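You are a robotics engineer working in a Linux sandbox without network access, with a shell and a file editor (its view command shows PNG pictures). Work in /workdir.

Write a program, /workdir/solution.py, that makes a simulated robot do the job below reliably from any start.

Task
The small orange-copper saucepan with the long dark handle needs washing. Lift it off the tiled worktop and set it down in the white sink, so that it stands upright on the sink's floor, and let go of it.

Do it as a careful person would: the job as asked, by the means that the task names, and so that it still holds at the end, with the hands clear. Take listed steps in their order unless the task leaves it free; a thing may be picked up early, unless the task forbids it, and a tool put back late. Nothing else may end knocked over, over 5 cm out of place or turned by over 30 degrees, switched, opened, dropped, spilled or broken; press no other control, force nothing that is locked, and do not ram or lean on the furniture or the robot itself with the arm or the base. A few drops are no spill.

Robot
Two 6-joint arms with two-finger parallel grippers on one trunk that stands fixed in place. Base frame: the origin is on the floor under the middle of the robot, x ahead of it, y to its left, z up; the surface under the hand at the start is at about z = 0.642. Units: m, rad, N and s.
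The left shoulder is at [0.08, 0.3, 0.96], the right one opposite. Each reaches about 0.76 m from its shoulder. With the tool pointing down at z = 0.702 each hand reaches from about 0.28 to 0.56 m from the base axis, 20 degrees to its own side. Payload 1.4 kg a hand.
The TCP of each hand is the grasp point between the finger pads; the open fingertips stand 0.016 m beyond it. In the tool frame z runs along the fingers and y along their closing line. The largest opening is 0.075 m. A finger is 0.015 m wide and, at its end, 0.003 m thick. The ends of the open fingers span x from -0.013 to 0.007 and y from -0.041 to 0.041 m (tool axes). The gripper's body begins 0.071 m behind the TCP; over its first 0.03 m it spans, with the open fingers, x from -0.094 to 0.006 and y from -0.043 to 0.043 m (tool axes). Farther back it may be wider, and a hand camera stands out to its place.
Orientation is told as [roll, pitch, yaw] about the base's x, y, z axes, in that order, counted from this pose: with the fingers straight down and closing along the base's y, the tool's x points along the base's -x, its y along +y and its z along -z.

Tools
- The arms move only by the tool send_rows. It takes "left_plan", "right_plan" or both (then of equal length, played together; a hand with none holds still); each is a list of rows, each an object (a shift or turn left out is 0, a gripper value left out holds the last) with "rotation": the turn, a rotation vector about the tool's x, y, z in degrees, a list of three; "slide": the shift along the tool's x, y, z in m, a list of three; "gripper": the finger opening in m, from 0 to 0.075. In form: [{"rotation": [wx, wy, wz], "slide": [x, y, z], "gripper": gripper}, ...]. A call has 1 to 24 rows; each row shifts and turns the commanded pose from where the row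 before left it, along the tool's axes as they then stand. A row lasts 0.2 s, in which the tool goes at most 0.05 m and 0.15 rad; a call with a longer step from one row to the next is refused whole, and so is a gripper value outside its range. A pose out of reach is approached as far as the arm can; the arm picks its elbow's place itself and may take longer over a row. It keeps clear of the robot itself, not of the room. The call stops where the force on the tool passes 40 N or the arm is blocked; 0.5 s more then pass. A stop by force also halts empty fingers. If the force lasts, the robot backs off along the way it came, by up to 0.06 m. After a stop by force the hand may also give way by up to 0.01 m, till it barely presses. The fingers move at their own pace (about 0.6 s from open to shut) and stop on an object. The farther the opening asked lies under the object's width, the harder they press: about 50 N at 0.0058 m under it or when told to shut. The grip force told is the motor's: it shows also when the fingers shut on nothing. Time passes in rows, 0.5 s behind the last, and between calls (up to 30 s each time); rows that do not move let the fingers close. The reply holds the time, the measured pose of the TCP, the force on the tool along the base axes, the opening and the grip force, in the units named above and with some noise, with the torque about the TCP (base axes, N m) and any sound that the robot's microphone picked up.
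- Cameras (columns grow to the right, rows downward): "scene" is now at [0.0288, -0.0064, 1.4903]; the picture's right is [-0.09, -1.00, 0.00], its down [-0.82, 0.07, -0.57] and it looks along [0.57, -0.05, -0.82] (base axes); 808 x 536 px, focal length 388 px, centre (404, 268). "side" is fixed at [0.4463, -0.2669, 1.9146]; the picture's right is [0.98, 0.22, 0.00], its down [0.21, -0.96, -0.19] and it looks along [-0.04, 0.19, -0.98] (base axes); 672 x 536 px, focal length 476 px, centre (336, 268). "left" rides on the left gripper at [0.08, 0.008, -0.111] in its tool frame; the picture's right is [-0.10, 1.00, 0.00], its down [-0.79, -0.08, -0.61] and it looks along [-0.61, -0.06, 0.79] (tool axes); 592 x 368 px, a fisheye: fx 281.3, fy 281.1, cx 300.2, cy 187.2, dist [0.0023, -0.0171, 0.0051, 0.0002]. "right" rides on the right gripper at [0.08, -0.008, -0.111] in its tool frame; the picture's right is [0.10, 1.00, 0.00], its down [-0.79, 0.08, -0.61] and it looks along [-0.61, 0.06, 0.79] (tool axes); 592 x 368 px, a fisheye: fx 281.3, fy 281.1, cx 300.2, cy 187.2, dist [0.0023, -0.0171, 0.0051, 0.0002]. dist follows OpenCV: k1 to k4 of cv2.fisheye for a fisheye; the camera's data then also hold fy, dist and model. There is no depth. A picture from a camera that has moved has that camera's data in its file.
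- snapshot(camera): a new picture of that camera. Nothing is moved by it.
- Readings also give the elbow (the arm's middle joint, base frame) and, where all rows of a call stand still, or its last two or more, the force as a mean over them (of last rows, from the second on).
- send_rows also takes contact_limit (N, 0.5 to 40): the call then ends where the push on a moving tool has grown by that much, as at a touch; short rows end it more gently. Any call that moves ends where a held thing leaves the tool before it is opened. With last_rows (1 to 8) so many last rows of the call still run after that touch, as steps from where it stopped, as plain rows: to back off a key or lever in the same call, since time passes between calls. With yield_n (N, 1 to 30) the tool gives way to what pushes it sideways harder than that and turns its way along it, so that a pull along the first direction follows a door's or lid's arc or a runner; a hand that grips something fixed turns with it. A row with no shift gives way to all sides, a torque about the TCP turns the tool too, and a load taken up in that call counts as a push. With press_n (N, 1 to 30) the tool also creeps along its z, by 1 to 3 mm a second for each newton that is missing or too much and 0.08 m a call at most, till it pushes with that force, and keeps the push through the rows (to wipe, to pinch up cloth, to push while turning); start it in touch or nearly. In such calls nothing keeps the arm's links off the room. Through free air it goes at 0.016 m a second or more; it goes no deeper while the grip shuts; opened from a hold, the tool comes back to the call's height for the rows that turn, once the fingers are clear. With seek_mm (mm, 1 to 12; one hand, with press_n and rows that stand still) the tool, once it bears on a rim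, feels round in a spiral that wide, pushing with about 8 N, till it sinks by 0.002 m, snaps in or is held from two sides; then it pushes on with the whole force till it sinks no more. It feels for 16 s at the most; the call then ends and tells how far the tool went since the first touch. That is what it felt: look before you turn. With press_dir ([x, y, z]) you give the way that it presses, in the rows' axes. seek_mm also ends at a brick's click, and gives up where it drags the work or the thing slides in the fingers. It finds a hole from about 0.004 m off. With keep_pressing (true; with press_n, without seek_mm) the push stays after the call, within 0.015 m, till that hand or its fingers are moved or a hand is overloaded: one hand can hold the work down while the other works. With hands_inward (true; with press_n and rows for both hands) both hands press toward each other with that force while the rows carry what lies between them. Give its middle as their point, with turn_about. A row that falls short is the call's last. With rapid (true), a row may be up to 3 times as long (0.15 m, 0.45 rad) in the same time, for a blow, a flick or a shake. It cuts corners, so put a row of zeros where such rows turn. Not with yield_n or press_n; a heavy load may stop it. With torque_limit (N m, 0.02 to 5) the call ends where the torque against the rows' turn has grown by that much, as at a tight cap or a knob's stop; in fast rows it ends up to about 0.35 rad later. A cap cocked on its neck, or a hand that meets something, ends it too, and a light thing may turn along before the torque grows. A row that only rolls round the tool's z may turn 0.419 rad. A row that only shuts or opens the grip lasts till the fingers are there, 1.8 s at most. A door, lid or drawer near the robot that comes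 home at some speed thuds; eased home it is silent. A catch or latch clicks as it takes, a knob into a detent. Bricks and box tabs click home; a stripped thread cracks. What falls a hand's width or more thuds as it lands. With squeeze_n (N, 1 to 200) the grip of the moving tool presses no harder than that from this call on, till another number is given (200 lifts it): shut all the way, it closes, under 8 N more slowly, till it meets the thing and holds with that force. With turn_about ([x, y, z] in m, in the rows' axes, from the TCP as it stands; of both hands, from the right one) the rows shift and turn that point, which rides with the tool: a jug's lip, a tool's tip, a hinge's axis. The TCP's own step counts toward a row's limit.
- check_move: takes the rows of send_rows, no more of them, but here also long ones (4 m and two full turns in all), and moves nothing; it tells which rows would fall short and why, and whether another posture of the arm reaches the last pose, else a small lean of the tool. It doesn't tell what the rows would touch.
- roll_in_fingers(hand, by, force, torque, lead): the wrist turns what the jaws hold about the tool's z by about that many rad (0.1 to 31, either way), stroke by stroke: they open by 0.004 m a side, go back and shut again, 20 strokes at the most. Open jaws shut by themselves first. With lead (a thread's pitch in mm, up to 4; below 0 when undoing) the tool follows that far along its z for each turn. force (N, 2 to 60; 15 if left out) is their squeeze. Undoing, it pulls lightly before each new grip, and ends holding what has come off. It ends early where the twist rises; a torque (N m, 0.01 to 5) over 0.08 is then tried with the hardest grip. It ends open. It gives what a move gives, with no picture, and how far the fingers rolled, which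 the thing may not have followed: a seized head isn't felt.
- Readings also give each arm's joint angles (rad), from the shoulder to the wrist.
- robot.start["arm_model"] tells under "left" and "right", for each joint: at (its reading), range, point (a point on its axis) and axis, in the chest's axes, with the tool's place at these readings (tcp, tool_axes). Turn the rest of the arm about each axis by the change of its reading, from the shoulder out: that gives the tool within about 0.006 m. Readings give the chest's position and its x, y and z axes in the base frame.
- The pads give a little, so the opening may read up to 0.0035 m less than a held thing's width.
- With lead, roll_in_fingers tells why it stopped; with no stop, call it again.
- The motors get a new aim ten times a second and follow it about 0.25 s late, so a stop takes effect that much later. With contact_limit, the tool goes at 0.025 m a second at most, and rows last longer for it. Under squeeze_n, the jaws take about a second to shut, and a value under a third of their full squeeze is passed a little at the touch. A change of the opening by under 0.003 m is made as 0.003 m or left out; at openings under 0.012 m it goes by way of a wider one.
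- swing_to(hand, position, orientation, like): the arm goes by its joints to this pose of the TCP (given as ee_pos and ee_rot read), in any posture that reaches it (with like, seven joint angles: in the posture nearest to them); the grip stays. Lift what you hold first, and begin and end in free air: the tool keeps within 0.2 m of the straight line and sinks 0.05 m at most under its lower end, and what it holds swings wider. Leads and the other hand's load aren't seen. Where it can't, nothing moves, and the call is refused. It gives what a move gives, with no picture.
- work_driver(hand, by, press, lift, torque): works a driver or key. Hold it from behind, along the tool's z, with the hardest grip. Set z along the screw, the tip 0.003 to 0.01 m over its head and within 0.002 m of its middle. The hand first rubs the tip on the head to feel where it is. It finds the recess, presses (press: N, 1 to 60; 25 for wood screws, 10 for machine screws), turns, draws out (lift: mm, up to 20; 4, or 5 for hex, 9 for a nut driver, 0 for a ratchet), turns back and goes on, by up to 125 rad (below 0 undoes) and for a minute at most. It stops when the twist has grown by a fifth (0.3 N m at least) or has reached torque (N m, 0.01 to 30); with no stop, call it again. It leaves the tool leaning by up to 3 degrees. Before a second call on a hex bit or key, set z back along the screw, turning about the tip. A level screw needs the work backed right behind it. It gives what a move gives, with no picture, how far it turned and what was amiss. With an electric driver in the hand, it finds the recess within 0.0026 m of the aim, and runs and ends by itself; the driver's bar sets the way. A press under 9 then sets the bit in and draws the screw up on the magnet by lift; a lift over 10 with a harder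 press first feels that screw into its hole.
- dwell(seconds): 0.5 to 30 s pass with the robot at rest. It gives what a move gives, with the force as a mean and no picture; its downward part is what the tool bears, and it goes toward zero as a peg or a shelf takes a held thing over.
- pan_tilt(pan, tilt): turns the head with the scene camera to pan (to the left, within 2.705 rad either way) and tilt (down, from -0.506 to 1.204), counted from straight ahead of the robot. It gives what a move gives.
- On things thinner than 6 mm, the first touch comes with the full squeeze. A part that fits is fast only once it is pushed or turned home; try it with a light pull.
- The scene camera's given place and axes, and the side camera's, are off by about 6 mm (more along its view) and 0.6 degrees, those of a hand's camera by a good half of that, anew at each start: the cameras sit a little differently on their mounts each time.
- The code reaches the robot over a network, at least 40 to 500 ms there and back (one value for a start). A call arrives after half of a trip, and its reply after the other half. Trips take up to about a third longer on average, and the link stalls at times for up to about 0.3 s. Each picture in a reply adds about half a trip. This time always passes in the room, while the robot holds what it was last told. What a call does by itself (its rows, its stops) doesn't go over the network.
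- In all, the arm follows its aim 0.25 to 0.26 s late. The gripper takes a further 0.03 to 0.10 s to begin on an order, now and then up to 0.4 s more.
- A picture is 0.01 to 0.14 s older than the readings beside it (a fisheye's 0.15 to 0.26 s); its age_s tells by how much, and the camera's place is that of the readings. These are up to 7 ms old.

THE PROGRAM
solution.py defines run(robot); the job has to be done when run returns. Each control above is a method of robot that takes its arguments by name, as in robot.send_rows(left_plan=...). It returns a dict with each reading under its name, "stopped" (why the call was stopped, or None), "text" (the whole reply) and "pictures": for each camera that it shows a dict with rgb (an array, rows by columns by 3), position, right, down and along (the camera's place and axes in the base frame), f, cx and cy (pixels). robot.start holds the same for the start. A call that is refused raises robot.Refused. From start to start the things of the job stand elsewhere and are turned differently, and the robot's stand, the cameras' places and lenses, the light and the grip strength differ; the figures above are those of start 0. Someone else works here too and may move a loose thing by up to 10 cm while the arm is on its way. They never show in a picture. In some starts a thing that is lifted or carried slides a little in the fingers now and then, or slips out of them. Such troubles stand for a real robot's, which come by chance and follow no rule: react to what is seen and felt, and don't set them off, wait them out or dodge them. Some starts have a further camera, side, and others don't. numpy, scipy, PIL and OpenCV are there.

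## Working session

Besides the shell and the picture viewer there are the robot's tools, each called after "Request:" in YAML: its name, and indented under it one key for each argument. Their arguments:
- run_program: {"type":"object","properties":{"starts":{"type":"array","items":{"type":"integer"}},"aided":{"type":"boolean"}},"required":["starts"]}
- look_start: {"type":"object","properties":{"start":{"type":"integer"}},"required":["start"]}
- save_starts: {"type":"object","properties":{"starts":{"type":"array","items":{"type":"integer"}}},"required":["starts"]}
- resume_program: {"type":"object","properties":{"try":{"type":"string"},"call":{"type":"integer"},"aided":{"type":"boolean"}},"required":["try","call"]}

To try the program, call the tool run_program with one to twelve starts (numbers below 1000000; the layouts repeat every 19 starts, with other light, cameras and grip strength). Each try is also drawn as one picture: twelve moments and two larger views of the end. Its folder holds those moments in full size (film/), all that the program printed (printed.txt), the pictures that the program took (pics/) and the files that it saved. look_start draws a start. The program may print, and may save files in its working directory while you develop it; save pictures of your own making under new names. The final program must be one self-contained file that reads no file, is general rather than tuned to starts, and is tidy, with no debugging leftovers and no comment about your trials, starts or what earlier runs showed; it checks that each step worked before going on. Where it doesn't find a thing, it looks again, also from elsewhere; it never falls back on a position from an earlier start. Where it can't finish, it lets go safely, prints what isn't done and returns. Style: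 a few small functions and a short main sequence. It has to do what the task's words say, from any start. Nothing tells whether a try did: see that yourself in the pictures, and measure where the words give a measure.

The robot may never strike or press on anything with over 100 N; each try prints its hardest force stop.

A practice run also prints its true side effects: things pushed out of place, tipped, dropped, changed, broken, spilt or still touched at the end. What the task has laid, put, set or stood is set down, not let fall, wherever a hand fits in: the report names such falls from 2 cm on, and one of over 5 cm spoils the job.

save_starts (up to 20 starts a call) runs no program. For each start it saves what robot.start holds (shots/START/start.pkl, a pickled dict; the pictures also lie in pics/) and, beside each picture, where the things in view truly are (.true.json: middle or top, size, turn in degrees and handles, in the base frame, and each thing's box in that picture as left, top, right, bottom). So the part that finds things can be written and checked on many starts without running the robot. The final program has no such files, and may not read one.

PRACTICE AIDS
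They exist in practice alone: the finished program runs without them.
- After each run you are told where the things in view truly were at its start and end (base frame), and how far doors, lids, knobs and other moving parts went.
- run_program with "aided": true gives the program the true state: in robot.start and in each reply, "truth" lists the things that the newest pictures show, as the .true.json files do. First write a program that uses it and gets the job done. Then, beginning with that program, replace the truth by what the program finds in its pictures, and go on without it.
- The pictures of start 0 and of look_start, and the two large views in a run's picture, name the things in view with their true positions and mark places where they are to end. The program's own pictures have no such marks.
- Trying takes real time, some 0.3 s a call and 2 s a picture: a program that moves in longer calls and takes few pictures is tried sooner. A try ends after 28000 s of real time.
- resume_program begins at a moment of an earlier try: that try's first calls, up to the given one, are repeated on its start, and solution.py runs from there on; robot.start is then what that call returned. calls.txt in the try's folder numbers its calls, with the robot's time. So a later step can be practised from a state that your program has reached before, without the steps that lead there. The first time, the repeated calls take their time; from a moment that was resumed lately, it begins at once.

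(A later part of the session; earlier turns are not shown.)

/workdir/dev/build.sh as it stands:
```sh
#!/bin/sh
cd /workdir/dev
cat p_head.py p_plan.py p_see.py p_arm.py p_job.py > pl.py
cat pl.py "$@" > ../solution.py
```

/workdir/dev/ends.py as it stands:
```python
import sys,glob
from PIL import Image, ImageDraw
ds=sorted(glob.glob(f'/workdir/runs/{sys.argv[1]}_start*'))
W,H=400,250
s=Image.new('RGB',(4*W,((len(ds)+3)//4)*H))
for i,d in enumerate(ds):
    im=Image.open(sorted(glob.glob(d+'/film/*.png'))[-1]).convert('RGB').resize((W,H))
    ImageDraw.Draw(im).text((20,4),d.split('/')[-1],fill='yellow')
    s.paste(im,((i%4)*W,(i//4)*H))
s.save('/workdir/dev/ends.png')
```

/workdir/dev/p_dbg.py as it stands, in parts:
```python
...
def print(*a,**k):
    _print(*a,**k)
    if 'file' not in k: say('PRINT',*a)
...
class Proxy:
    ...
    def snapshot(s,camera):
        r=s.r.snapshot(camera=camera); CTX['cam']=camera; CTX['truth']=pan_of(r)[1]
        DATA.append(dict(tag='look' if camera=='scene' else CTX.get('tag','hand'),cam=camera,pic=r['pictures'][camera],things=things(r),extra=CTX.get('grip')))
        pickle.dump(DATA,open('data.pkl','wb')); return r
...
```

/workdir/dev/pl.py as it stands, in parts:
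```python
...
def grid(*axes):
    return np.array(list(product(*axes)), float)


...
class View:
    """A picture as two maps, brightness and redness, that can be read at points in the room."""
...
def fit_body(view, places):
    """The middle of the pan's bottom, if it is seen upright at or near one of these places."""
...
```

View /workdir/dev/ends.png

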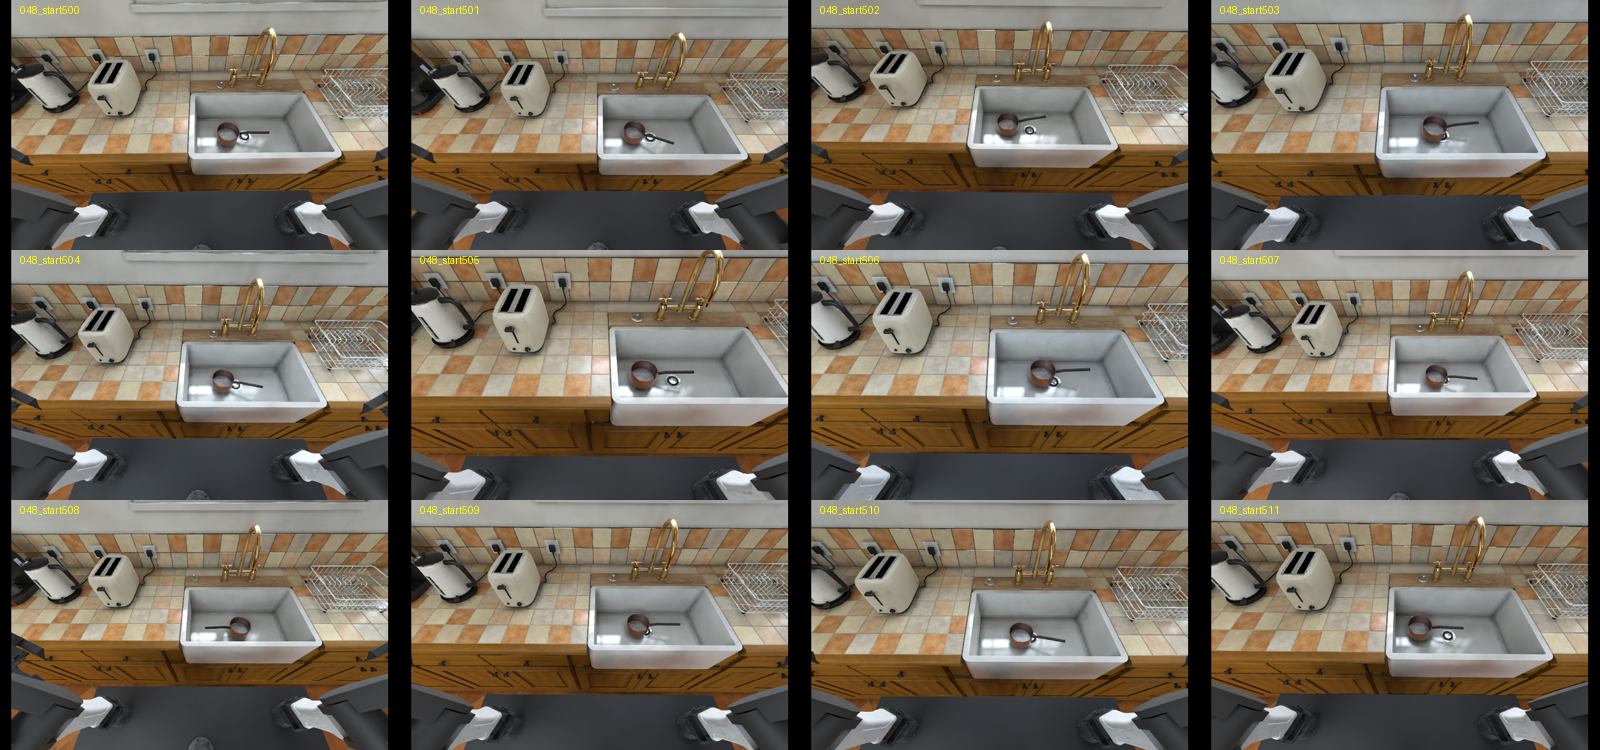

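View /workdir/runs/048_start508/film.png

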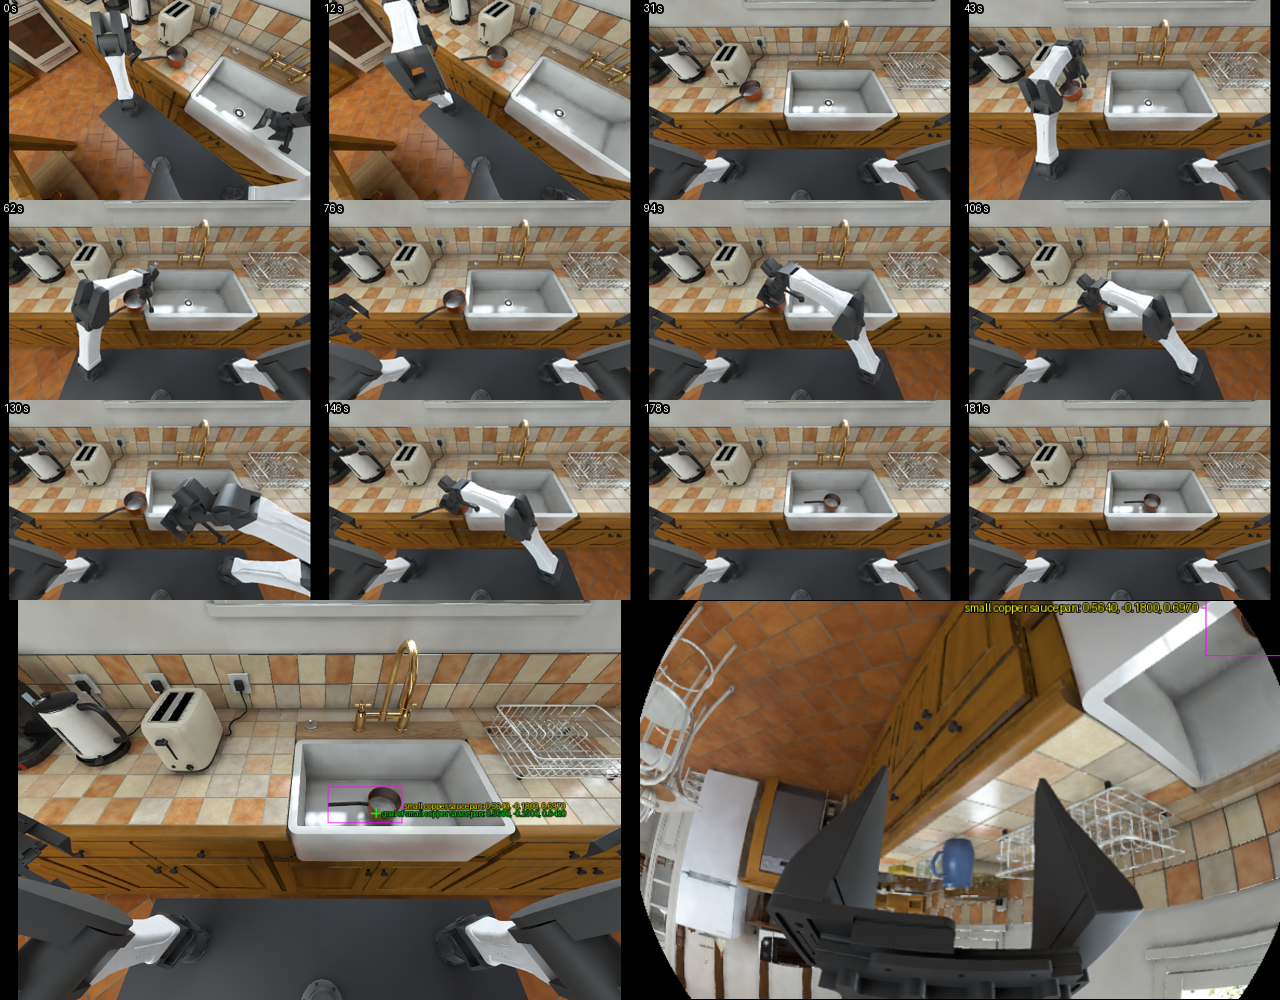

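Request:
run_program:
  starts: [512,513,514,515,516,517,518,521,529,540,548,524]

```text
start 512: the program ran to its end; ended at 142 s after 75 calls; force stops 0; side effects: none; picture: runs/049_start512/film.png
truly, at the start (base frame, m): small copper saucepan middle [0.496, 0.169, 0.915], turned -147.0 degrees; kitchen sink inside top [0.518, -0.3, 0.642], turned -90.0 degrees; toaster browning dial middle [0.542, 0.42, 0.898], turned to 100.0 degrees (shut 0.0, open 250.0); toaster cancel button middle [0.545, 0.48, 0.898], slid to -0.0 (shut 0.0, open 0.002); odds and ends drawer middle [0.473, 0.389, 0.68], slid to 0.0 (shut 0.0, open 0.328); toaster lever middle [0.651, 0.45, 0.986], slid to -0.0 (shut 0.0, open 0.076); toaster middle [0.682, 0.45, 0.955], turned -90.0 degrees; second tap spout middle [0.717, -0.3, 1.142], turned to 0.0 degrees (shut 0.0, open 60.0); second hot tap middle [0.795, -0.21, 0.976], turned to 0.0 degrees (shut 0.0, open 85.0); second cold tap middle [0.795, -0.39, 0.976], turned to 0.0 degrees (shut 0.0, open 85.0); plug middle [0.792, -0.107, 0.885], turned -90.0 degrees
truly, at the end (base frame, m): small copper saucepan middle [0.58, -0.218, 0.697], turned -89.0 degrees; kitchen sink inside top [0.518, -0.3, 0.642], turned -90.0 degrees; toaster cancel button middle [0.545, 0.48, 0.898], slid to -0.0 (shut 0.0, open 0.002); toaster browning dial middle [0.542, 0.42, 0.898], turned to 100.0 degrees (shut 0.0, open 250.0)
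truly, parts that move: toaster browning dial turns from 0 (shut) to 250 (open) degrees: 100 at the start, 100 to 100 on the way, 100 at the end; toaster cancel button slides from 0 (shut) to 2 (open) mm: -0 at the start, -0 to -0 on the way, -0 at the end; odds and ends drawer slides from 0 (shut) to 328 (open) mm: 0 at the start, 0 to 0 on the way, 0 at the end; toaster lever slides from 0 (shut) to 76 (open) mm: -0 at the start, -0 to -0 on the way, -0 at the end; second tap spout turns from 0 (shut) to 60 (open) degrees: 0 at the start, 0 to 0 on the way, 0 at the end; second hot tap turns from 0 (shut) to 85 (open) degrees: 0 at the start, 0 to 0 on the way, 0 at the end; second cold tap turns from 0 (shut) to 85 (open) degrees: 0 at the start, 0 to 0 on the way, 0 at the end; sink cupboard left door turns from 0 (shut) to 100 (open) degrees: 0 at the start, 0 to 0 on the way, 0 at the end
Starting afresh: the pan is not where it was.
The saucepan stands upright in the sink.

start 513: the program ran to its end; ended at 131 s after 65 calls; force stops 0; side effects: none; picture: runs/049_start513/film.png
truly, at the start (base frame, m): small copper saucepan middle [0.424, 0.213, 0.915], turned -130.0 degrees; kitchen sink inside top [0.518, -0.25, 0.642], turned -90.0 degrees; toaster browning dial middle [0.542, 0.47, 0.898], turned to 100.0 degrees (shut 0.0, open 250.0); odds and ends drawer middle [0.473, 0.439, 0.68], slid to 0.0 (shut 0.0, open 0.328); toaster cancel button middle [0.545, 0.53, 0.898], slid to -0.0 (shut 0.0, open 0.002); second cold tap middle [0.795, -0.34, 0.976], turned to 0.0 degrees (shut 0.0, open 85.0); toaster lever middle [0.651, 0.5, 0.986], slid to -0.0 (shut 0.0, open 0.076); second tap spout middle [0.717, -0.25, 1.142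], turned to 0.0 degrees (shut 0.0, open 60.0); toaster middle [0.682, 0.5, 0.955], turned -90.0 degrees; second hot tap middle [0.795, -0.16, 0.976], turned to 0.0 degrees (shut 0.0, open 85.0)
truly, at the end (base frame, m): small copper saucepan middle [0.501, -0.263, 0.697], turned -115.0 degrees; kitchen sink inside top [0.518, -0.25, 0.642], turned -90.0 degrees; toaster cancel button middle [0.545, 0.53, 0.898], slid to -0.0 (shut 0.0, open 0.002); toaster browning dial middle [0.542, 0.47, 0.898], turned to 100.0 degrees (shut 0.0, open 250.0)
truly, parts that move: toaster browning dial turns from 0 (shut) to 250 (open) degrees: 100 at the start, 100 to 100 on the way, 100 at the end; odds and ends drawer slides from 0 (shut) to 328 (open) mm: 0 at the start, 0 to 0 on the way, 0 at the end; toaster cancel button slides from 0 (shut) to 2 (open) mm: -0 at the start, -0 to -0 on the way, -0 at the end; second cold tap turns from 0 (shut) to 85 (open) degrees: 0 at the start, 0 to 0 on the way, 0 at the end; toaster lever slides from 0 (shut) to 76 (open) mm: -0 at the start, -0 to -0 on the way, -0 at the end; second tap spout turns from 0 (shut) to 60 (open) degrees: 0 at the start, 0 to 0 on the way, 0 at the end; second hot tap turns from 0 (shut) to 85 (open) degrees: 0 at the start, 0 to 0 on the way, 0 at the end; sink cupboard left door turns from 0 (shut) to 100 (open) degrees: 0 at the start, 0 to 0 on the way, 0 at the end
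The saucepan stands upright in the sink.

start 514: the program ran to its end; ended at 165 s after 82 calls; force stops 0; side effects: none; picture: runs/049_start514/film.png
truly, at the start (base frame, m): small copper saucepan middle [0.452, 0.223, 0.915], turned 175.0 degrees; kitchen sink inside top [0.568, -0.3, 0.642], turned -90.0 degrees; toaster browning dial middle [0.592, 0.42, 0.898], turned to 100.0 degrees (shut 0.0, open 250.0); toaster cancel button middle [0.595, 0.48, 0.898], slid to -0.0 (shut 0.0, open 0.002); odds and ends drawer middle [0.523, 0.389, 0.68], slid to 0.0 (shut 0.0, open 0.328); toaster lever middle [0.701, 0.45, 0.986], slid to -0.0 (shut 0.0, open 0.076); toaster middle [0.732, 0.45, 0.955], turned -90.0 degrees; kettle switch middle [0.623, 0.763, 0.898], turned to 0.0 degrees (shut 0.0, open 14.0)
truly, at the end (base frame, m): small copper saucepan middle [0.611, -0.328, 0.697], turned -104.0 degrees; kitchen sink inside top [0.568, -0.3, 0.642], turned -90.0 degrees
truly, parts that move: toaster browning dial turns from 0 (shut) to 250 (open) degrees: 100 at the start, 100 to 100 on the way, 100 at the end; toaster cancel button slides from 0 (shut) to 2 (open) mm: -0 at the start, -0 to -0 on the way, -0 at the end; odds and ends drawer slides from 0 (shut) to 328 (open) mm: 0 at the start, 0 to 0 on the way, 0 at the end; toaster lever slides from 0 (shut) to 76 (open) mm: -0 at the start, -0 to -0 on the way, -0 at the end; kettle switch turns from 0 (shut) to 14 (open) degrees: 0 at the start, 0 to 0 on the way, 0 at the end; second tap spout turns from 0 (shut) to 60 (open) degrees: 0 at the start, 0 to 0 on the way, 0 at the end; second hot tap turns from 0 (shut) to 85 (open) degrees: 0 at the start, 0 to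 0 on the way, 0 at the end; second cold tap turns from 0 (shut) to 85 (open) degrees: 0 at the start, 0 to 0 on the way, 0 at the end
Starting afresh: stopped in row 8 (left hand): the held thing left the tool; the commanded pose is now the measured one.
The saucepan stands upright in the sink.

start 515: the program ran to its end; ended at 134 s after 68 calls; force stops 0; side effects: none; picture: runs/049_start515/film.png
truly, at the start (base frame, m): small copper saucepan middle [0.591, 0.215, 0.915], turned -120.0 degrees; kitchen sink inside top [0.568, -0.25, 0.642], turned -90.0 degrees; toaster browning dial middle [0.592, 0.47, 0.898], turned to 100.0 degrees (shut 0.0, open 250.0); odds and ends drawer middle [0.523, 0.439, 0.68], slid to 0.0 (shut 0.0, open 0.328); toaster cancel button middle [0.595, 0.53, 0.898], slid to -0.0 (shut 0.0, open 0.002); toaster lever middle [0.701, 0.5, 0.986], slid to -0.0 (shut 0.0, open 0.076); toaster middle [0.732, 0.5, 0.955], turned -90.0 degrees
truly, at the end (base frame, m): small copper saucepan middle [0.609, -0.224, 0.697], turned -83.0 degrees; kitchen sink inside top [0.568, -0.25, 0.642], turned -90.0 degrees
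truly, parts that move: toaster browning dial turns from 0 (shut) to 250 (open) degrees: 100 at the start, 100 to 100 on the way, 100 at the end; odds and ends drawer slides from 0 (shut) to 328 (open) mm: 0 at the start, 0 to 0 on the way, 0 at the end; toaster cancel button slides from 0 (shut) to 2 (open) mm: -0 at the start, -0 to -0 on the way, -0 at the end; toaster lever slides from 0 (shut) to 76 (open) mm: -0 at the start, -0 to -0 on the way, -0 at the end; second tap spout turns from 0 (shut) to 60 (open) degrees: 0 at the start, 0 to 0 on the way, 0 at the end; second cold tap turns from 0 (shut) to 85 (open) degrees: 0 at the start, 0 to 0 on the way, 0 at the end; sink cupboard left door turns from 0 (shut) to 100 (open) degrees: 0 at the start, 0 to 0 on the way, 0 at the end; second hot tap turns from 0 (shut) to 85 (open) degrees: 0 at the start, 0 to 0 on the way, 0 at the end
The saucepan stands upright in the sink.

start 516: the program ran to its end; ended at 220 s after 98 calls; force stops 0; side effects: none; picture: runs/049_start516/film.png
truly, at the start (base frame, m): small copper saucepan middle [0.338, 0.217, 0.915], turned -92.0 degrees; kitchen sink inside top [0.518, -0.3, 0.642], turned -90.0 degrees; toaster browning dial middle [0.542, 0.42, 0.898], turned to 100.0 degrees (shut 0.0, open 250.0); toaster cancel button middle [0.545, 0.48, 0.898], slid to -0.0 (shut 0.0, open 0.002); odds and ends drawer middle [0.473, 0.389, 0.68], slid to 0.0 (shut 0.0, open 0.328); toaster lever middle [0.651, 0.45, 0.986], slid to -0.0 (shut 0.0, open 0.076); toaster middle [0.682, 0.45, 0.955], turned -90.0 degrees; toaster cord middle [0.866, 0.326, 0.879]; second tap spout middle [0.717, -0.3, 1.142], turned to 0.0 degrees (shut 0.0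, open 60.0); second hot tap middle [0.795, -0.21, 0.976], turned to 0.0 degrees (shut 0.0, open 85.0); second cold tap middle [0.795, -0.39, 0.976], turned to 0.0 degrees (shut 0.0, open 85.0)
truly, at the end (base frame, m): small copper saucepan middle [0.546, -0.266, 0.697], turned -92.0 degrees; kitchen sink inside top [0.518, -0.3, 0.642], turned -90.0 degrees; toaster cancel button middle [0.545, 0.48, 0.898], slid to -0.0 (shut 0.0, open 0.002); toaster browning dial middle [0.542, 0.42, 0.898], turned to 100.0 degrees (shut 0.0, open 250.0)
truly, parts that move: toaster browning dial turns from 0 (shut) to 250 (open) degrees: 100 at the start, 100 to 100 on the way, 100 at the end; toaster cancel button slides from 0 (shut) to 2 (open) mm: -0 at the start, -0 to -0 on the way, -0 at the end; odds and ends drawer slides from 0 (shut) to 328 (open) mm: 0 at the start, 0 to 0 on the way, 0 at the end; toaster lever slides from 0 (shut) to 76 (open) mm: -0 at the start, -0 to -0 on the way, -0 at the end; second tap spout turns from 0 (shut) to 60 (open) degrees: 0 at the start, 0 to 0 on the way, 0 at the end; second hot tap turns from 0 (shut) to 85 (open) degrees: 0 at the start, 0 to 0 on the way, 0 at the end; second cold tap turns from 0 (shut) to 85 (open) degrees: 0 at the start, 0 to 0 on the way, 0 at the end; kettle switch turns from 0 (shut) to 14 (open) degrees: 0 at the start, 0 to 0 on the way, 0 at the end
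Starting afresh: the pan slid in the fingers.
Starting afresh: the pan is not where it was.
The saucepan stands upright in the sink.

start 517: the program ran to its end; ended at 87 s after 37 calls; force stops 0; side effects: none; picture: runs/049_start517/film.png
truly, at the start (base frame, m): small copper saucepan middle [0.503, 0.062, 0.915], turned -77.0 degrees; kitchen sink inside top [0.568, -0.4, 0.642], turned -90.0 degrees; toaster browning dial middle [0.592, 0.32, 0.898], turned to 100.0 degrees (shut 0.0, open 250.0); odds and ends drawer middle [0.523, 0.289, 0.68], slid to 0.0 (shut 0.0, open 0.328); toaster lever middle [0.701, 0.35, 0.986], slid to -0.0 (shut 0.0, open 0.076); toaster middle [0.732, 0.35, 0.955], turned -90.0 degrees; kettle switch middle [0.623, 0.663, 0.898], turned to 0.0 degrees (shut 0.0, open 14.0)
truly, at the end (base frame, m): small copper saucepan middle [0.594, -0.314, 0.697], turned -96.0 degrees; kitchen sink inside top [0.568, -0.4, 0.642], turned -90.0 degrees
truly, parts that move: toaster browning dial turns from 0 (shut) to 250 (open) degrees: 100 at the start, 100 to 100 on the way, 100 at the end; odds and ends drawer slides from 0 (shut) to 328 (open) mm: 0 at the start, 0 to 0 on the way, 0 at the end; toaster lever slides from 0 (shut) to 76 (open) mm: -0 at the start, -0 to -0 on the way, -0 at the end; kettle switch turns from 0 (shut) to 14 (open) degrees: 0 at the start, 0 to 0 on the way, 0 at the end; second tap spout turns from 0 (shut) to 60 (open) degrees: 0 at the start, 0 to 0 on the way, 0 at the end; toaster cancel button slides from 0 (shut) to 2 (open) mm: -0 at the start, -0 to -0 on the way, -0 at the end; sink cupboard left door turns from 0 (shut) to 100 (open) degrees: 0 at the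 start, 0 to 0 on the way, 0 at the end; second hot tap turns from 0 (shut) to 85 (open) degrees: 0 at the start, 0 to 0 on the way, 0 at the end
The saucepan stands upright in the sink.

start 518: the program ran to its end; ended at 160 s after 82 calls; force stops 1, the hardest at 40 N; side effects: none; picture: runs/049_start518/film.png
truly, at the start (base frame, m): small copper saucepan middle [0.422, 0.324, 0.915], turned 63.0 degrees; kitchen sink inside top [0.568, -0.25, 0.642], turned -90.0 degrees; toaster browning dial middle [0.592, 0.47, 0.898], turned to 100.0 degrees (shut 0.0, open 250.0); odds and ends drawer middle [0.523, 0.439, 0.68], slid to 0.0 (shut 0.0, open 0.328); toaster cancel button middle [0.595, 0.53, 0.898], slid to -0.0 (shut 0.0, open 0.002); toaster lever middle [0.701, 0.5, 0.986], slid to -0.0 (shut 0.0, open 0.076); toaster middle [0.732, 0.5, 0.955], turned -90.0 degrees; toaster cord middle [0.916, 0.376, 0.879]
truly, at the end (base frame, m): small copper saucepan middle [0.535, -0.19, 0.697], turned 104.0 degrees; kitchen sink inside top [0.568, -0.25, 0.642], turned -90.0 degrees
truly, parts that move: toaster browning dial turns from 0 (shut) to 250 (open) degrees: 100 at the start, 100 to 100 on the way, 100 at the end; odds and ends drawer slides from 0 (shut) to 328 (open) mm: 0 at the start, 0 to 0 on the way, 0 at the end; toaster cancel button slides from 0 (shut) to 2 (open) mm: -0 at the start, -0 to -0 on the way, -0 at the end; toaster lever slides from 0 (shut) to 76 (open) mm: -0 at the start, -0 to -0 on the way, -0 at the end; second tap spout turns from 0 (shut) to 60 (open) degrees: 0 at the start, 0 to 0 on the way, 0 at the end; second cold tap turns from 0 (shut) to 85 (open) degrees: 0 at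 the start, 0 to 0 on the way, 0 at the end; sink cupboard left door turns from 0 (shut) to 100 (open) degrees: 0 at the start, 0 to 0 on the way, 0 at the end; sink cupboard right door turns from 0 (shut) to 100 (open) degrees: 0 at the start, 0 to 0 on the way, 0 at the end
Starting afresh: stopped in row 2 (right hand): the force on the tool passed its limit at 40 N (the readings are from after the stop); the commanded pose is now the measured one.
The saucepan stands upright in the sink.

start 521: the program ran to its end; ended at 141 s after 67 calls; force stops 0; side effects: none; picture: runs/049_start521/film.png
truly, at the start (base frame, m): small copper saucepan middle [0.446, 0.359, 0.915], turned 157.0 degrees; kitchen sink inside top [0.568, -0.2, 0.642], turned -90.0 degrees; toaster cancel button middle [0.595, 0.58, 0.898], slid to -0.0 (shut 0.0, open 0.002); toaster browning dial middle [0.592, 0.52, 0.898], turned to 100.0 degrees (shut 0.0, open 250.0); odds and ends drawer middle [0.523, 0.489, 0.68], slid to 0.0 (shut 0.0, open 0.328); toaster lever middle [0.701, 0.55, 0.986], slid to -0.0 (shut 0.0, open 0.076)
truly, at the end (base frame, m): small copper saucepan middle [0.63, -0.139, 0.697], turned -87.0 degrees; kitchen sink inside top [0.568, -0.2, 0.642], turned -90.0 degrees; toaster browning dial middle [0.592, 0.52, 0.898], turned to 100.0 degrees (shut 0.0, open 250.0); toaster cancel button middle [0.595, 0.58, 0.898], slid to -0.0 (shut 0.0, open 0.002)
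truly, parts that move: toaster cancel button slides from 0 (shut) to 2 (open) mm: -0 at the start, -0 to -0 on the way, -0 at the end; toaster browning dial turns from 0 (shut) to 250 (open) degrees: 100 at the start, 100 to 100 on the way, 100 at the end; odds and ends drawer slides from 0 (shut) to 328 (open) mm: 0 at the start, 0 to 0 on the way, 0 at the end; toaster lever slides from 0 (shut) to 76 (open) mm: -0 at the start, -0 to -0 on the way, -0 at the end; second tap spout turns from 0 (shut) to 60 (open) degrees: 0 at the start, 0 to 0 on the way, 0 at the end; second cold tap turns from 0 (shut) to 85 (open) degrees: 0 at the start, 0 to 0 on the way, 0 at the end; second hot tap turns from 0 (shut) to 85 (open) degrees: 0 at the start, 0 to 0 on the way, 0 at the end; sink cupboard left door turns from 0 (shut) to 100 (open) degrees: 0 at the start, 0 to 0 on the way, 0 at the end
The saucepan stands upright in the sink.

start 529: the program ran to its end; ended at 242 s after 115 calls; force stops 0; side effects: none; picture: runs/049_start529/film.png
truly, at the start (base frame, m): small copper saucepan middle [0.546, 0.284, 0.915], turned -124.0 degrees; kitchen sink inside top [0.518, -0.2, 0.642], turned -90.0 degrees; toaster cancel button middle [0.545, 0.58, 0.898], slid to -0.0 (shut 0.0, open 0.002); toaster browning dial middle [0.542, 0.52, 0.898], turned to 100.0 degrees (shut 0.0, open 250.0); odds and ends drawer middle [0.473, 0.489, 0.68], slid to 0.0 (shut 0.0, open 0.328); toaster lever middle [0.651, 0.55, 0.986], slid to -0.0 (shut 0.0, open 0.076); second cold tap middle [0.795, -0.29, 0.976], turned to 0.0 degrees (shut 0.0, open 85.0); toaster middle [0.682, 0.55, 0.955], turned -90.0 degrees; kettle switch middle [0.573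, 0.863, 0.898], turned to 0.0 degrees (shut 0.0, open 14.0); second tap spout middle [0.717, -0.2, 1.142], turned to 0.0 degrees (shut 0.0, open 60.0)
truly, at the end (base frame, m): small copper saucepan middle [0.574, -0.113, 0.697], turned -86.0 degrees; kitchen sink inside top [0.518, -0.2, 0.642], turned -90.0 degrees; toaster browning dial middle [0.542, 0.52, 0.898], turned to 100.0 degrees (shut 0.0, open 250.0); toaster cancel button middle [0.545, 0.58, 0.898], slid to -0.0 (shut 0.0, open 0.002)
truly, parts that move: toaster cancel button slides from 0 (shut) to 2 (open) mm: -0 at the start, -0 to -0 on the way, -0 at the end; toaster browning dial turns from 0 (shut) to 250 (open) degrees: 100 at the start, 100 to 100 on the way, 100 at the end; odds and ends drawer slides from 0 (shut) to 328 (open) mm: 0 at the start, 0 to 0 on the way, 0 at the end; toaster lever slides from 0 (shut) to 76 (open) mm: -0 at the start, -0 to -0 on the way, -0 at the end; second cold tap turns from 0 (shut) to 85 (open) degrees: 0 at the start, 0 to 0 on the way, 0 at the end; kettle switch turns from 0 (shut) to 14 (open) degrees: 0 at the start, 0 to 0 on the way, 0 at the end; second tap spout turns from 0 (shut) to 60 (open) degrees: 0 at the start, 0 to 0 on the way, 0 at the end; second hot tap turns from 0 (shut) to 85 (open) degrees: 0 at the start, 0 to 0 on the way, 0 at the end
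Starting afresh: the pan is not where it was.
Starting afresh: stopped in row 5 (right hand): the held thing left the tool; the commanded pose is now the measured one.
Starting afresh: the pan slid in the fingers.
The saucepan stands upright in the sink.

start 540: the program ran to its end; ended at 315 s after 169 calls; force stops 0; side effects: none; picture: runs/049_start540/film.png
truly, at the start (base frame, m): small copper saucepan middle [0.446, 0.359, 0.915], turned 157.0 degrees; kitchen sink inside top [0.568, -0.2, 0.642], turned -90.0 degrees; toaster browning dial middle [0.592, 0.52, 0.898], turned to 100.0 degrees (shut 0.0, open 250.0); odds and ends drawer middle [0.523, 0.489, 0.68], slid to 0.0 (shut 0.0, open 0.328); toaster lever middle [0.701, 0.55, 0.986], slid to -0.0 (shut 0.0, open 0.076)
truly, at the end (base frame, m): small copper saucepan middle [0.557, -0.106, 0.697], turned 119.0 degrees; kitchen sink inside top [0.568, -0.2, 0.642], turned -90.0 degrees; toaster browning dial middle [0.592, 0.52, 0.898], turned to 100.0 degrees (shut 0.0, open 250.0); toaster cancel button middle [0.595, 0.58, 0.898], slid to -0.0 (shut 0.0, open 0.002)
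truly, parts that move: toaster browning dial turns from 0 (shut) to 250 (open) degrees: 100 at the start, 100 to 100 on the way, 100 at the end; odds and ends drawer slides from 0 (shut) to 328 (open) mm: 0 at the start, 0 to 0 on the way, 0 at the end; toaster lever slides from 0 (shut) to 76 (open) mm: -0 at the start, -0 to -0 on the way, -0 at the end; second tap spout turns from 0 (shut) to 60 (open) degrees: 0 at the start, 0 to 0 on the way, 0 at the end; second cold tap turns from 0 (shut) to 85 (open) degrees: 0 at the start, 0 to 0 on the way, 0 at the end; toaster cancel button slides from 0 (shut) to 2 (open) mm: -0 at the start, -0 to -0 on the way, -0 at the end; second hot tap turns from 0 (shut) to 85 (open) degrees: 0 at the start, 0 to 0 on the way, 0 at the end; sink cupboard left door turns from 0 (shut) to 100 (open) degrees: 0 at the start, 0 to 0 on the way, 0 at the end
Starting afresh: the pan slid in the fingers.
Starting afresh: the pan is not where it was.
Starting afresh: stopped in row 7 (right hand): the arm was blocked; the commanded pose is now the measured one.
Starting afresh: the pan slid in the fingers.
The saucepan stands upright in the sink.

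start 548: the program ran to its end; ended at 129 s after 67 calls; force stops 0; side effects: none; picture: runs/049_start548/film.png
truly, at the start (base frame, m): small copper saucepan middle [0.546, 0.284, 0.915], turned -124.0 degrees; kitchen sink inside top [0.518, -0.2, 0.642], turned -90.0 degrees; toaster cancel button middle [0.545, 0.58, 0.898], slid to -0.0 (shut 0.0, open 0.002); toaster browning dial middle [0.542, 0.52, 0.898], turned to 100.0 degrees (shut 0.0, open 250.0); odds and ends drawer middle [0.473, 0.489, 0.68], slid to 0.0 (shut 0.0, open 0.328); toaster lever middle [0.651, 0.55, 0.986], slid to -0.0 (shut 0.0, open 0.076); second cold tap middle [0.795, -0.29, 0.976], turned to 0.0 degrees (shut 0.0, open 85.0); toaster middle [0.682, 0.55, 0.955], turned -90.0 degrees; kettle switch middle [0.573, 0.863, 0.898], turned to 0.0 degrees (shut 0.0, open 14.0); second tap spout middle [0.717, -0.2, 1.142], turned to 0.0 degrees (shut 0.0, open 60.0)
truly, at the end (base frame, m): small copper saucepan middle [0.511, -0.22, 0.697], turned -116.0 degrees; kitchen sink inside top [0.518, -0.2, 0.642], turned -90.0 degrees; toaster browning dial middle [0.542, 0.52, 0.898], turned to 100.0 degrees (shut 0.0, open 250.0); toaster cancel button middle [0.545, 0.58, 0.898], slid to -0.0 (shut 0.0, open 0.002)
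truly, parts that move: toaster cancel button slides from 0 (shut) to 2 (open) mm: -0 at the start, -0 to -0 on the way, -0 at the end; toaster browning dial turns from 0 (shut) to 250 (open) degrees: 100 at the start, 100 to 100 on the way, 100 at the end; odds and ends drawer slides from 0 (shut) to 328 (open) mm: 0 at the start, 0 to 0 on the way, 0 at the end; toaster lever slides from 0 (shut) to 76 (open) mm: -0 at the start, -0 to -0 on the way, -0 at the end; second cold tap turns from 0 (shut) to 85 (open) degrees: 0 at the start, 0 to 0 on the way, 0 at the end; kettle switch turns from 0 (shut) to 14 (open) degrees: 0 at the start, 0 to 0 on the way, 0 at the end; second tap spout turns from 0 (shut) to 60 (open) degrees: 0 at the start, 0 to 0 on the way, 0 at the end; second hot tap turns from 0 (shut) to 85 (open) degrees: 0 at the start, 0 to 0 on the way, 0 at the end
The saucepan stands upright in the sink.

start 524: the program ran to its end; ended at 175 s after 95 calls; force stops 0; side effects: none; picture: runs/049_start524/film.png
truly, at the start (base frame, m): small copper saucepan middle [0.447, 0.133, 0.915], turned -177.0 degrees; kitchen sink inside top [0.568, -0.4, 0.642], turned -90.0 degrees; toaster browning dial middle [0.592, 0.32, 0.898], turned to 100.0 degrees (shut 0.0, open 250.0); odds and ends drawer middle [0.523, 0.289, 0.68], slid to 0.0 (shut 0.0, open 0.328); toaster lever middle [0.701, 0.35, 0.986], slid to -0.0 (shut 0.0, open 0.076); toaster middle [0.732, 0.35, 0.955], turned -90.0 degrees; kettle switch middle [0.623, 0.663, 0.898], turned to 0.0 degrees (shut 0.0, open 14.0)
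truly, at the end (base frame, m): small copper saucepan middle [0.547, -0.368, 0.697], turned -109.0 degrees; kitchen sink inside top [0.568, -0.4, 0.642], turned -90.0 degrees
truly, parts that move: toaster browning dial turns from 0 (shut) to 250 (open) degrees: 100 at the start, 100 to 100 on the way, 100 at the end; odds and ends drawer slides from 0 (shut) to 328 (open) mm: 0 at the start, 0 to 0 on the way, 0 at the end; toaster lever slides from 0 (shut) to 76 (open) mm: -0 at the start, -0 to -0 on the way, -0 at the end; kettle switch turns from 0 (shut) to 14 (open) degrees: 0 at the start, 0 to 0 on the way, 0 at the end; second tap spout turns from 0 (shut) to 60 (open) degrees: 0 at the start, 0 to 0 on the way, 0 at the end; second hot tap turns from 0 (shut) to 85 (open) degrees: 0 at the start, 0 to 0 on the way, 0 at the end; toaster cancel button slides from 0 (shut) to 2 (open) mm: -0 at the start, -0 to -0 on the way, -0 at the end; sink cupboard left door turns from 0 (shut) to 100 (open) degrees: 0 at the start, 0 to 0 on the way, 0 at the end
The saucepan stands upright in the sink.
```

```bash
cd /workdir; python3 dev/ends.py 049; cat runs/049_start518/calls.txt | sed -n 30,70p | tr '\n' ';'; ls runs/049_start518/pics runs/049_start518/film
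```

```text
30 60.7 s send_rows;31 62.6 s send_rows;32 63.5 s send_rows;33 68.9 s send_rows;34 70.4 s send_rows;35 71.7 s send_rows;36 72.9 s pan_tilt;37 73.0 s snapshot;38 80.1 s send_rows;39 82.5 s send_rows;40 82.7 s snapshot;41 85.3 s send_rows;42 85.5 s snapshot;43 89.0 s send_rows;44 89.1 s snapshot;45 91.5 s send_rows;46 92.8 s send_rows;47 94.7 s send_rows;48 95.6 s send_rows;49 101.1 s send_rows;50 103.2 s send_rows;51 104.5 s send_rows;52 105.7 s pan_tilt;53 105.8 s snapshot;54 113.5 s send_rows;55 116.0 s send_rows;56 116.2 s snapshot;57 118.4 s send_rows;58 118.6 s snapshot;59 121.6 s send_rows;60 121.8 s snapshot;61 123.8 s send_rows;62 125.4 s send_rows;63 126.5 s send_rows;64 128.2 s send_rows;65 129.7 s send_rows;66 131.3 s send_rows;67 131.5 s snapshot;68 137.7 s send_rows;69 139.4 s send_rows;70 140.2 s send_rows;runs/049_start518/film:
00_0s.png
01_13s.png
02_27s.png
03_41s.png
04_52s.png
05_69s.png
06_80s.png
07_101s.png
08_114s.png
09_128s.png
10_158s.png
11_160s.png

runs/049_start518/pics:
000_left.json
000_left.png
000_right.json
000_right.png
000_scene.json
000_scene.png
000_side.json
000_side.png
010_scene.json
010_scene.png
013_scene.json
013_scene.png
017_left.json
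017_left.png
019_left.json
019_left.png
022_left.json
022_left.png
028_left.json
028_left.png
047_scene.json
047_scene.png
051_right.json
051_right.png
054_right.json
054_right.png
056_right.json
056_right.png
067_scene.json
067_scene.png
071_right.json
071_right.png
073_right.json
073_right.png
076_right.json
076_right.png
084_right.json
084_right.png
102_scene.json
102_scene.png
```

View /workdir/dev/ends.png

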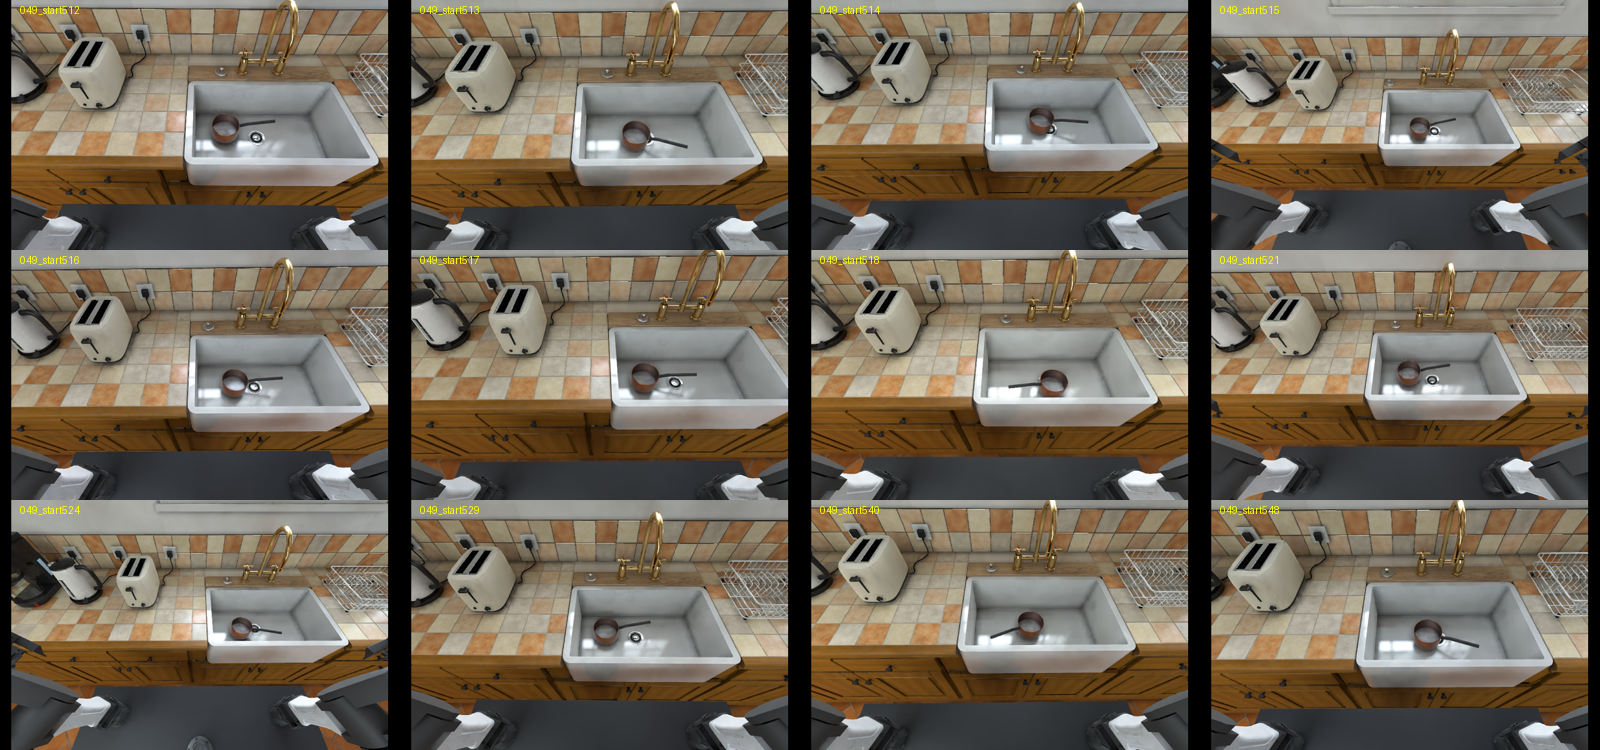

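View /workdir/runs/049_start518/film.png

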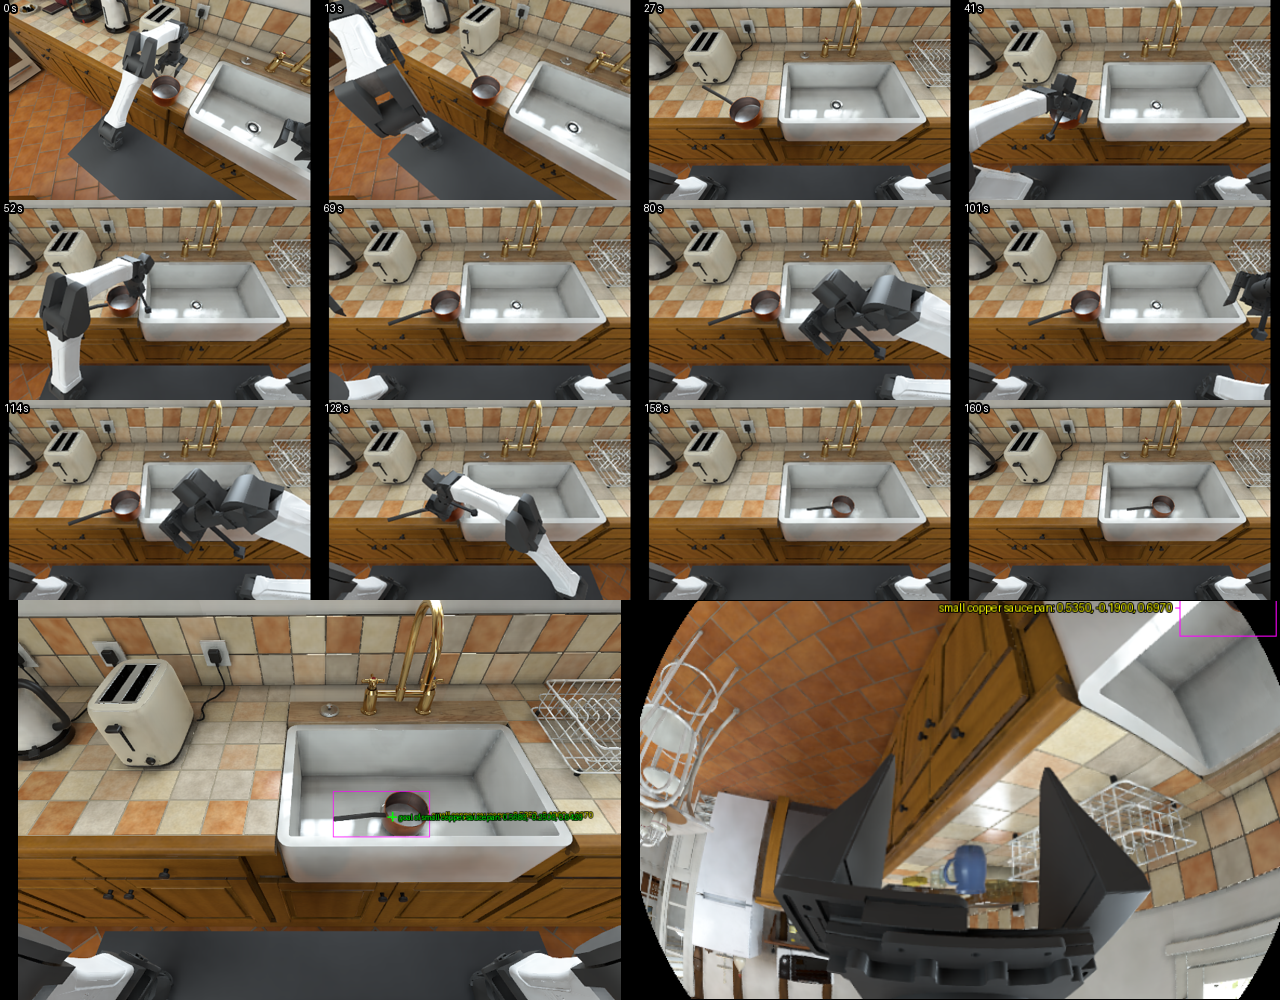

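```bash
cd /workdir/dev; cat > p_probe7.py <<'EOF'


def run(robot):
    keys = ("ee_pos", "ee_rot", "contact_force", "moment", "finger_gap", "gripper_force")
    def show(tag, r):
        print(tag, r.get("stopped"), {k: np.round(r["right_" + k], 4).tolist() for k in keys})
    show("before", robot.start)
    r = robot.snapshot(camera="right")
    print([ (t.get("name"), t) for t in r.get("truth", []) if "saucepan" in str(t)][:1])
    r = robot.send_rows(right_plan=[{"gripper": 0}, {}, {}])
    show("shut", r)
    r = robot.snapshot(camera="right")
    print([ (t.get("name"), t) for t in r.get("truth", []) if "saucepan" in str(t)][:1])
    robot.snapshot(camera="scene")
EOF
./build.sh p_probe7.py
```

```text
(no output)
```

Request:
resume_program:
  try: "049_start518"
  call: 45
  aided: true

```text
start 518: the program ran to its end; ended at 94 s after 4 calls; force stops 1, the hardest at 40 N; side effects: milk pan is still touched; picture: runs/050_start518/film.png
truly, at the start (base frame, m): small copper saucepan middle [0.422, 0.324, 0.915], turned 63.0 degrees; kitchen sink inside top [0.568, -0.25, 0.642], turned -90.0 degrees; toaster browning dial middle [0.592, 0.47, 0.898], turned to 100.0 degrees (shut 0.0, open 250.0); odds and ends drawer middle [0.523, 0.439, 0.68], slid to 0.0 (shut 0.0, open 0.328); toaster cancel button middle [0.595, 0.53, 0.898], slid to -0.0 (shut 0.0, open 0.002); toaster lever middle [0.701, 0.5, 0.986], slid to -0.0 (shut 0.0, open 0.076); toaster middle [0.732, 0.5, 0.955], turned -90.0 degrees; toaster cord middle [0.916, 0.376, 0.879]
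truly, at the end (base frame, m): small copper saucepan middle [0.385, 0.23, 0.916], turned 115.0 degrees; kitchen sink inside top [0.568, -0.25, 0.642], turned -90.0 degrees; odds and ends drawer middle [0.523, 0.439, 0.68], slid to 0.0 (shut 0.0, open 0.328); toaster browning dial middle [0.592, 0.47, 0.898], turned to 100.0 degrees (shut 0.0, open 250.0); toaster cancel button middle [0.595, 0.53, 0.898], slid to -0.0 (shut 0.0, open 0.002)
truly, parts that move: toaster browning dial turns from 0 (shut) to 250 (open) degrees: 100 at the start, 100 to 100 on the way, 100 at the end; odds and ends drawer slides from 0 (shut) to 328 (open) mm: 0 at the start, 0 to 0 on the way, 0 at the end; toaster cancel button slides from 0 (shut) to 2 (open) mm: -0 at the start, -0 to -0 on the way, -0 at the end; toaster lever slides from 0 (shut) to 76 (open) mm: -0 at the start, -0 to -0 on the way, -0 at the end; second tap spout turns from 0 (shut) to 60 (open) degrees: 0 at the start, 0 to 0 on the way, 0 at the end; second cold tap turns from 0 (shut) to 85 (open) degrees: 0 at the start, 0 to 0 on the way, 0 at the end
before stopped in row 2 (right hand): the force on the tool passed its limit at 40 N (the readings are from after the stop); the commanded pose is now the measured one {'ee_pos': [0.3566, 0.1919, 0.8943], 'ee_rot': [0.012, -0.595, 1.262], 'contact_force': [0.3, -0.2, 1.1], 'moment': [-0.01, 0.02, -0.01], 'finger_gap': 0.0751, 'gripper_force': 0.1}
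[('small copper saucepan', {'name': 'small copper saucepan', 'centre': [0.376, 0.234, 0.915], 'size': [0.311, 0.14, 0.111], 'yaw': 122.0, 'tilt': 1, 'foot_top_z': [0.856, 0.974], 'handles': [[0.326, 0.315, 0.95]]})]
shut None {'ee_pos': [0.3604, 0.1917, 0.8955], 'ee_rot': [-0.011, -0.597, 1.276], 'contact_force': [0.2, -0.9, -0.1], 'moment': [-0.42, 0.17, 0.13], 'finger_gap': 0.0051, 'gripper_force': 55.8}
[('small copper saucepan', {'name': 'small copper saucepan', 'centre': [0.385, 0.23, 0.916], 'size': [0.311, 0.14, 0.111], 'yaw': 115.0, 'tilt': 1, 'foot_top_z': [0.858, 0.974], 'handles': [[0.345, 0.317, 0.951]]})]
```

```bash
cd /workdir/dev; cat > p_probe7.py <<'EOF'


def run(robot):
    keys = ("ee_pos", "ee_rot", "contact_force", "moment", "finger_gap", "gripper_force")
    def show(tag, r):
        print(tag, r.get("stopped"), {k: np.round(r["right_" + k], 4).tolist() for k in keys})
    r = robot.dwell(seconds=0.5)
    show("before", r)
    r = robot.snapshot(camera="right")
    t = [t for t in r.get("truth", []) if "saucepan" in str(t)][:1]
    print(t)
    view = View(r["pictures"]["right"])
    around = np.linspace(-0.025, 0.025, 9)
    print("fit", fit_body(view, np.array([0.42, 0.165, 0.86]) + grid(around, around, around)))
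    robot.snapshot(camera="scene")
EOF
./build.sh p_probe7.py; cd ..; python3 - <<'EOF'
from PIL import Image
ims=[Image.open(f'runs/049_start518/pics/{n}_right.png') for n in ('054','056','073','076')]
import glob
ims+= [Image.open(f) for f in sorted(glob.glob('runs/050_start518/pics/*right.png'))[-2:]]
w,h=ims[0].size
S=Image.new('RGB',(2*w,3*h))
for i,im in enumerate(ims): S.paste(im,((i%2)*w,(i//2)*h))
S.save('dev/s518.png')
EOF
```

```text
(no output)
```

Request:
resume_program:
  try: "049_start518"
  call: 43
  aided: true

```text
start 518: the program ran to its end; ended at 92 s after 3 calls; force stops 0; side effects: none; picture: runs/051_start518/film.png
truly, at the start (base frame, m): small copper saucepan middle [0.422, 0.324, 0.915], turned 63.0 degrees; kitchen sink inside top [0.568, -0.25, 0.642], turned -90.0 degrees; toaster browning dial middle [0.592, 0.47, 0.898], turned to 100.0 degrees (shut 0.0, open 250.0); odds and ends drawer middle [0.523, 0.439, 0.68], slid to 0.0 (shut 0.0, open 0.328); toaster cancel button middle [0.595, 0.53, 0.898], slid to -0.0 (shut 0.0, open 0.002); toaster lever middle [0.701, 0.5, 0.986], slid to -0.0 (shut 0.0, open 0.076); toaster middle [0.732, 0.5, 0.955], turned -90.0 degrees; toaster cord middle [0.916, 0.376, 0.879]
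truly, at the end (base frame, m): small copper saucepan middle [0.377, 0.234, 0.915], turned 122.0 degrees; kitchen sink inside top [0.568, -0.25, 0.642], turned -90.0 degrees; toaster browning dial middle [0.592, 0.47, 0.898], turned to 100.0 degrees (shut 0.0, open 250.0); odds and ends drawer middle [0.523, 0.439, 0.68], slid to 0.0 (shut 0.0, open 0.328); toaster cancel button middle [0.595, 0.53, 0.898], slid to -0.0 (shut 0.0, open 0.002)
truly, parts that move: toaster browning dial turns from 0 (shut) to 250 (open) degrees: 100 at the start, 100 to 100 on the way, 100 at the end; odds and ends drawer slides from 0 (shut) to 328 (open) mm: 0 at the start, 0 to 0 on the way, 0 at the end; toaster cancel button slides from 0 (shut) to 2 (open) mm: -0 at the start, -0 to -0 on the way, -0 at the end; toaster lever slides from 0 (shut) to 76 (open) mm: -0 at the start, -0 to -0 on the way, -0 at the end; second tap spout turns from 0 (shut) to 60 (open) degrees: 0 at the start, 0 to 0 on the way, 0 at the end; second cold tap turns from 0 (shut) to 85 (open) degrees: 0 at the start, 0 to 0 on the way, 0 at the end
before None {'ee_pos': [0.3654, 0.1945, 0.9278], 'ee_rot': [0.002, -0.628, 1.267], 'contact_force': [0.3, -0.4, 1.8], 'moment': [-0.07, 0.05, 0.05], 'finger_gap': 0.0751, 'gripper_force': 0.1}
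[{'name': 'small copper saucepan', 'centre': [0.377, 0.234, 0.915], 'size': [0.311, 0.14, 0.111], 'yaw': 122.0, 'tilt': 1, 'foot_top_z': [0.857, 0.974], 'handles': [[0.326, 0.315, 0.95]]}]
fit [0.42000104 0.17375    0.86368751]
```

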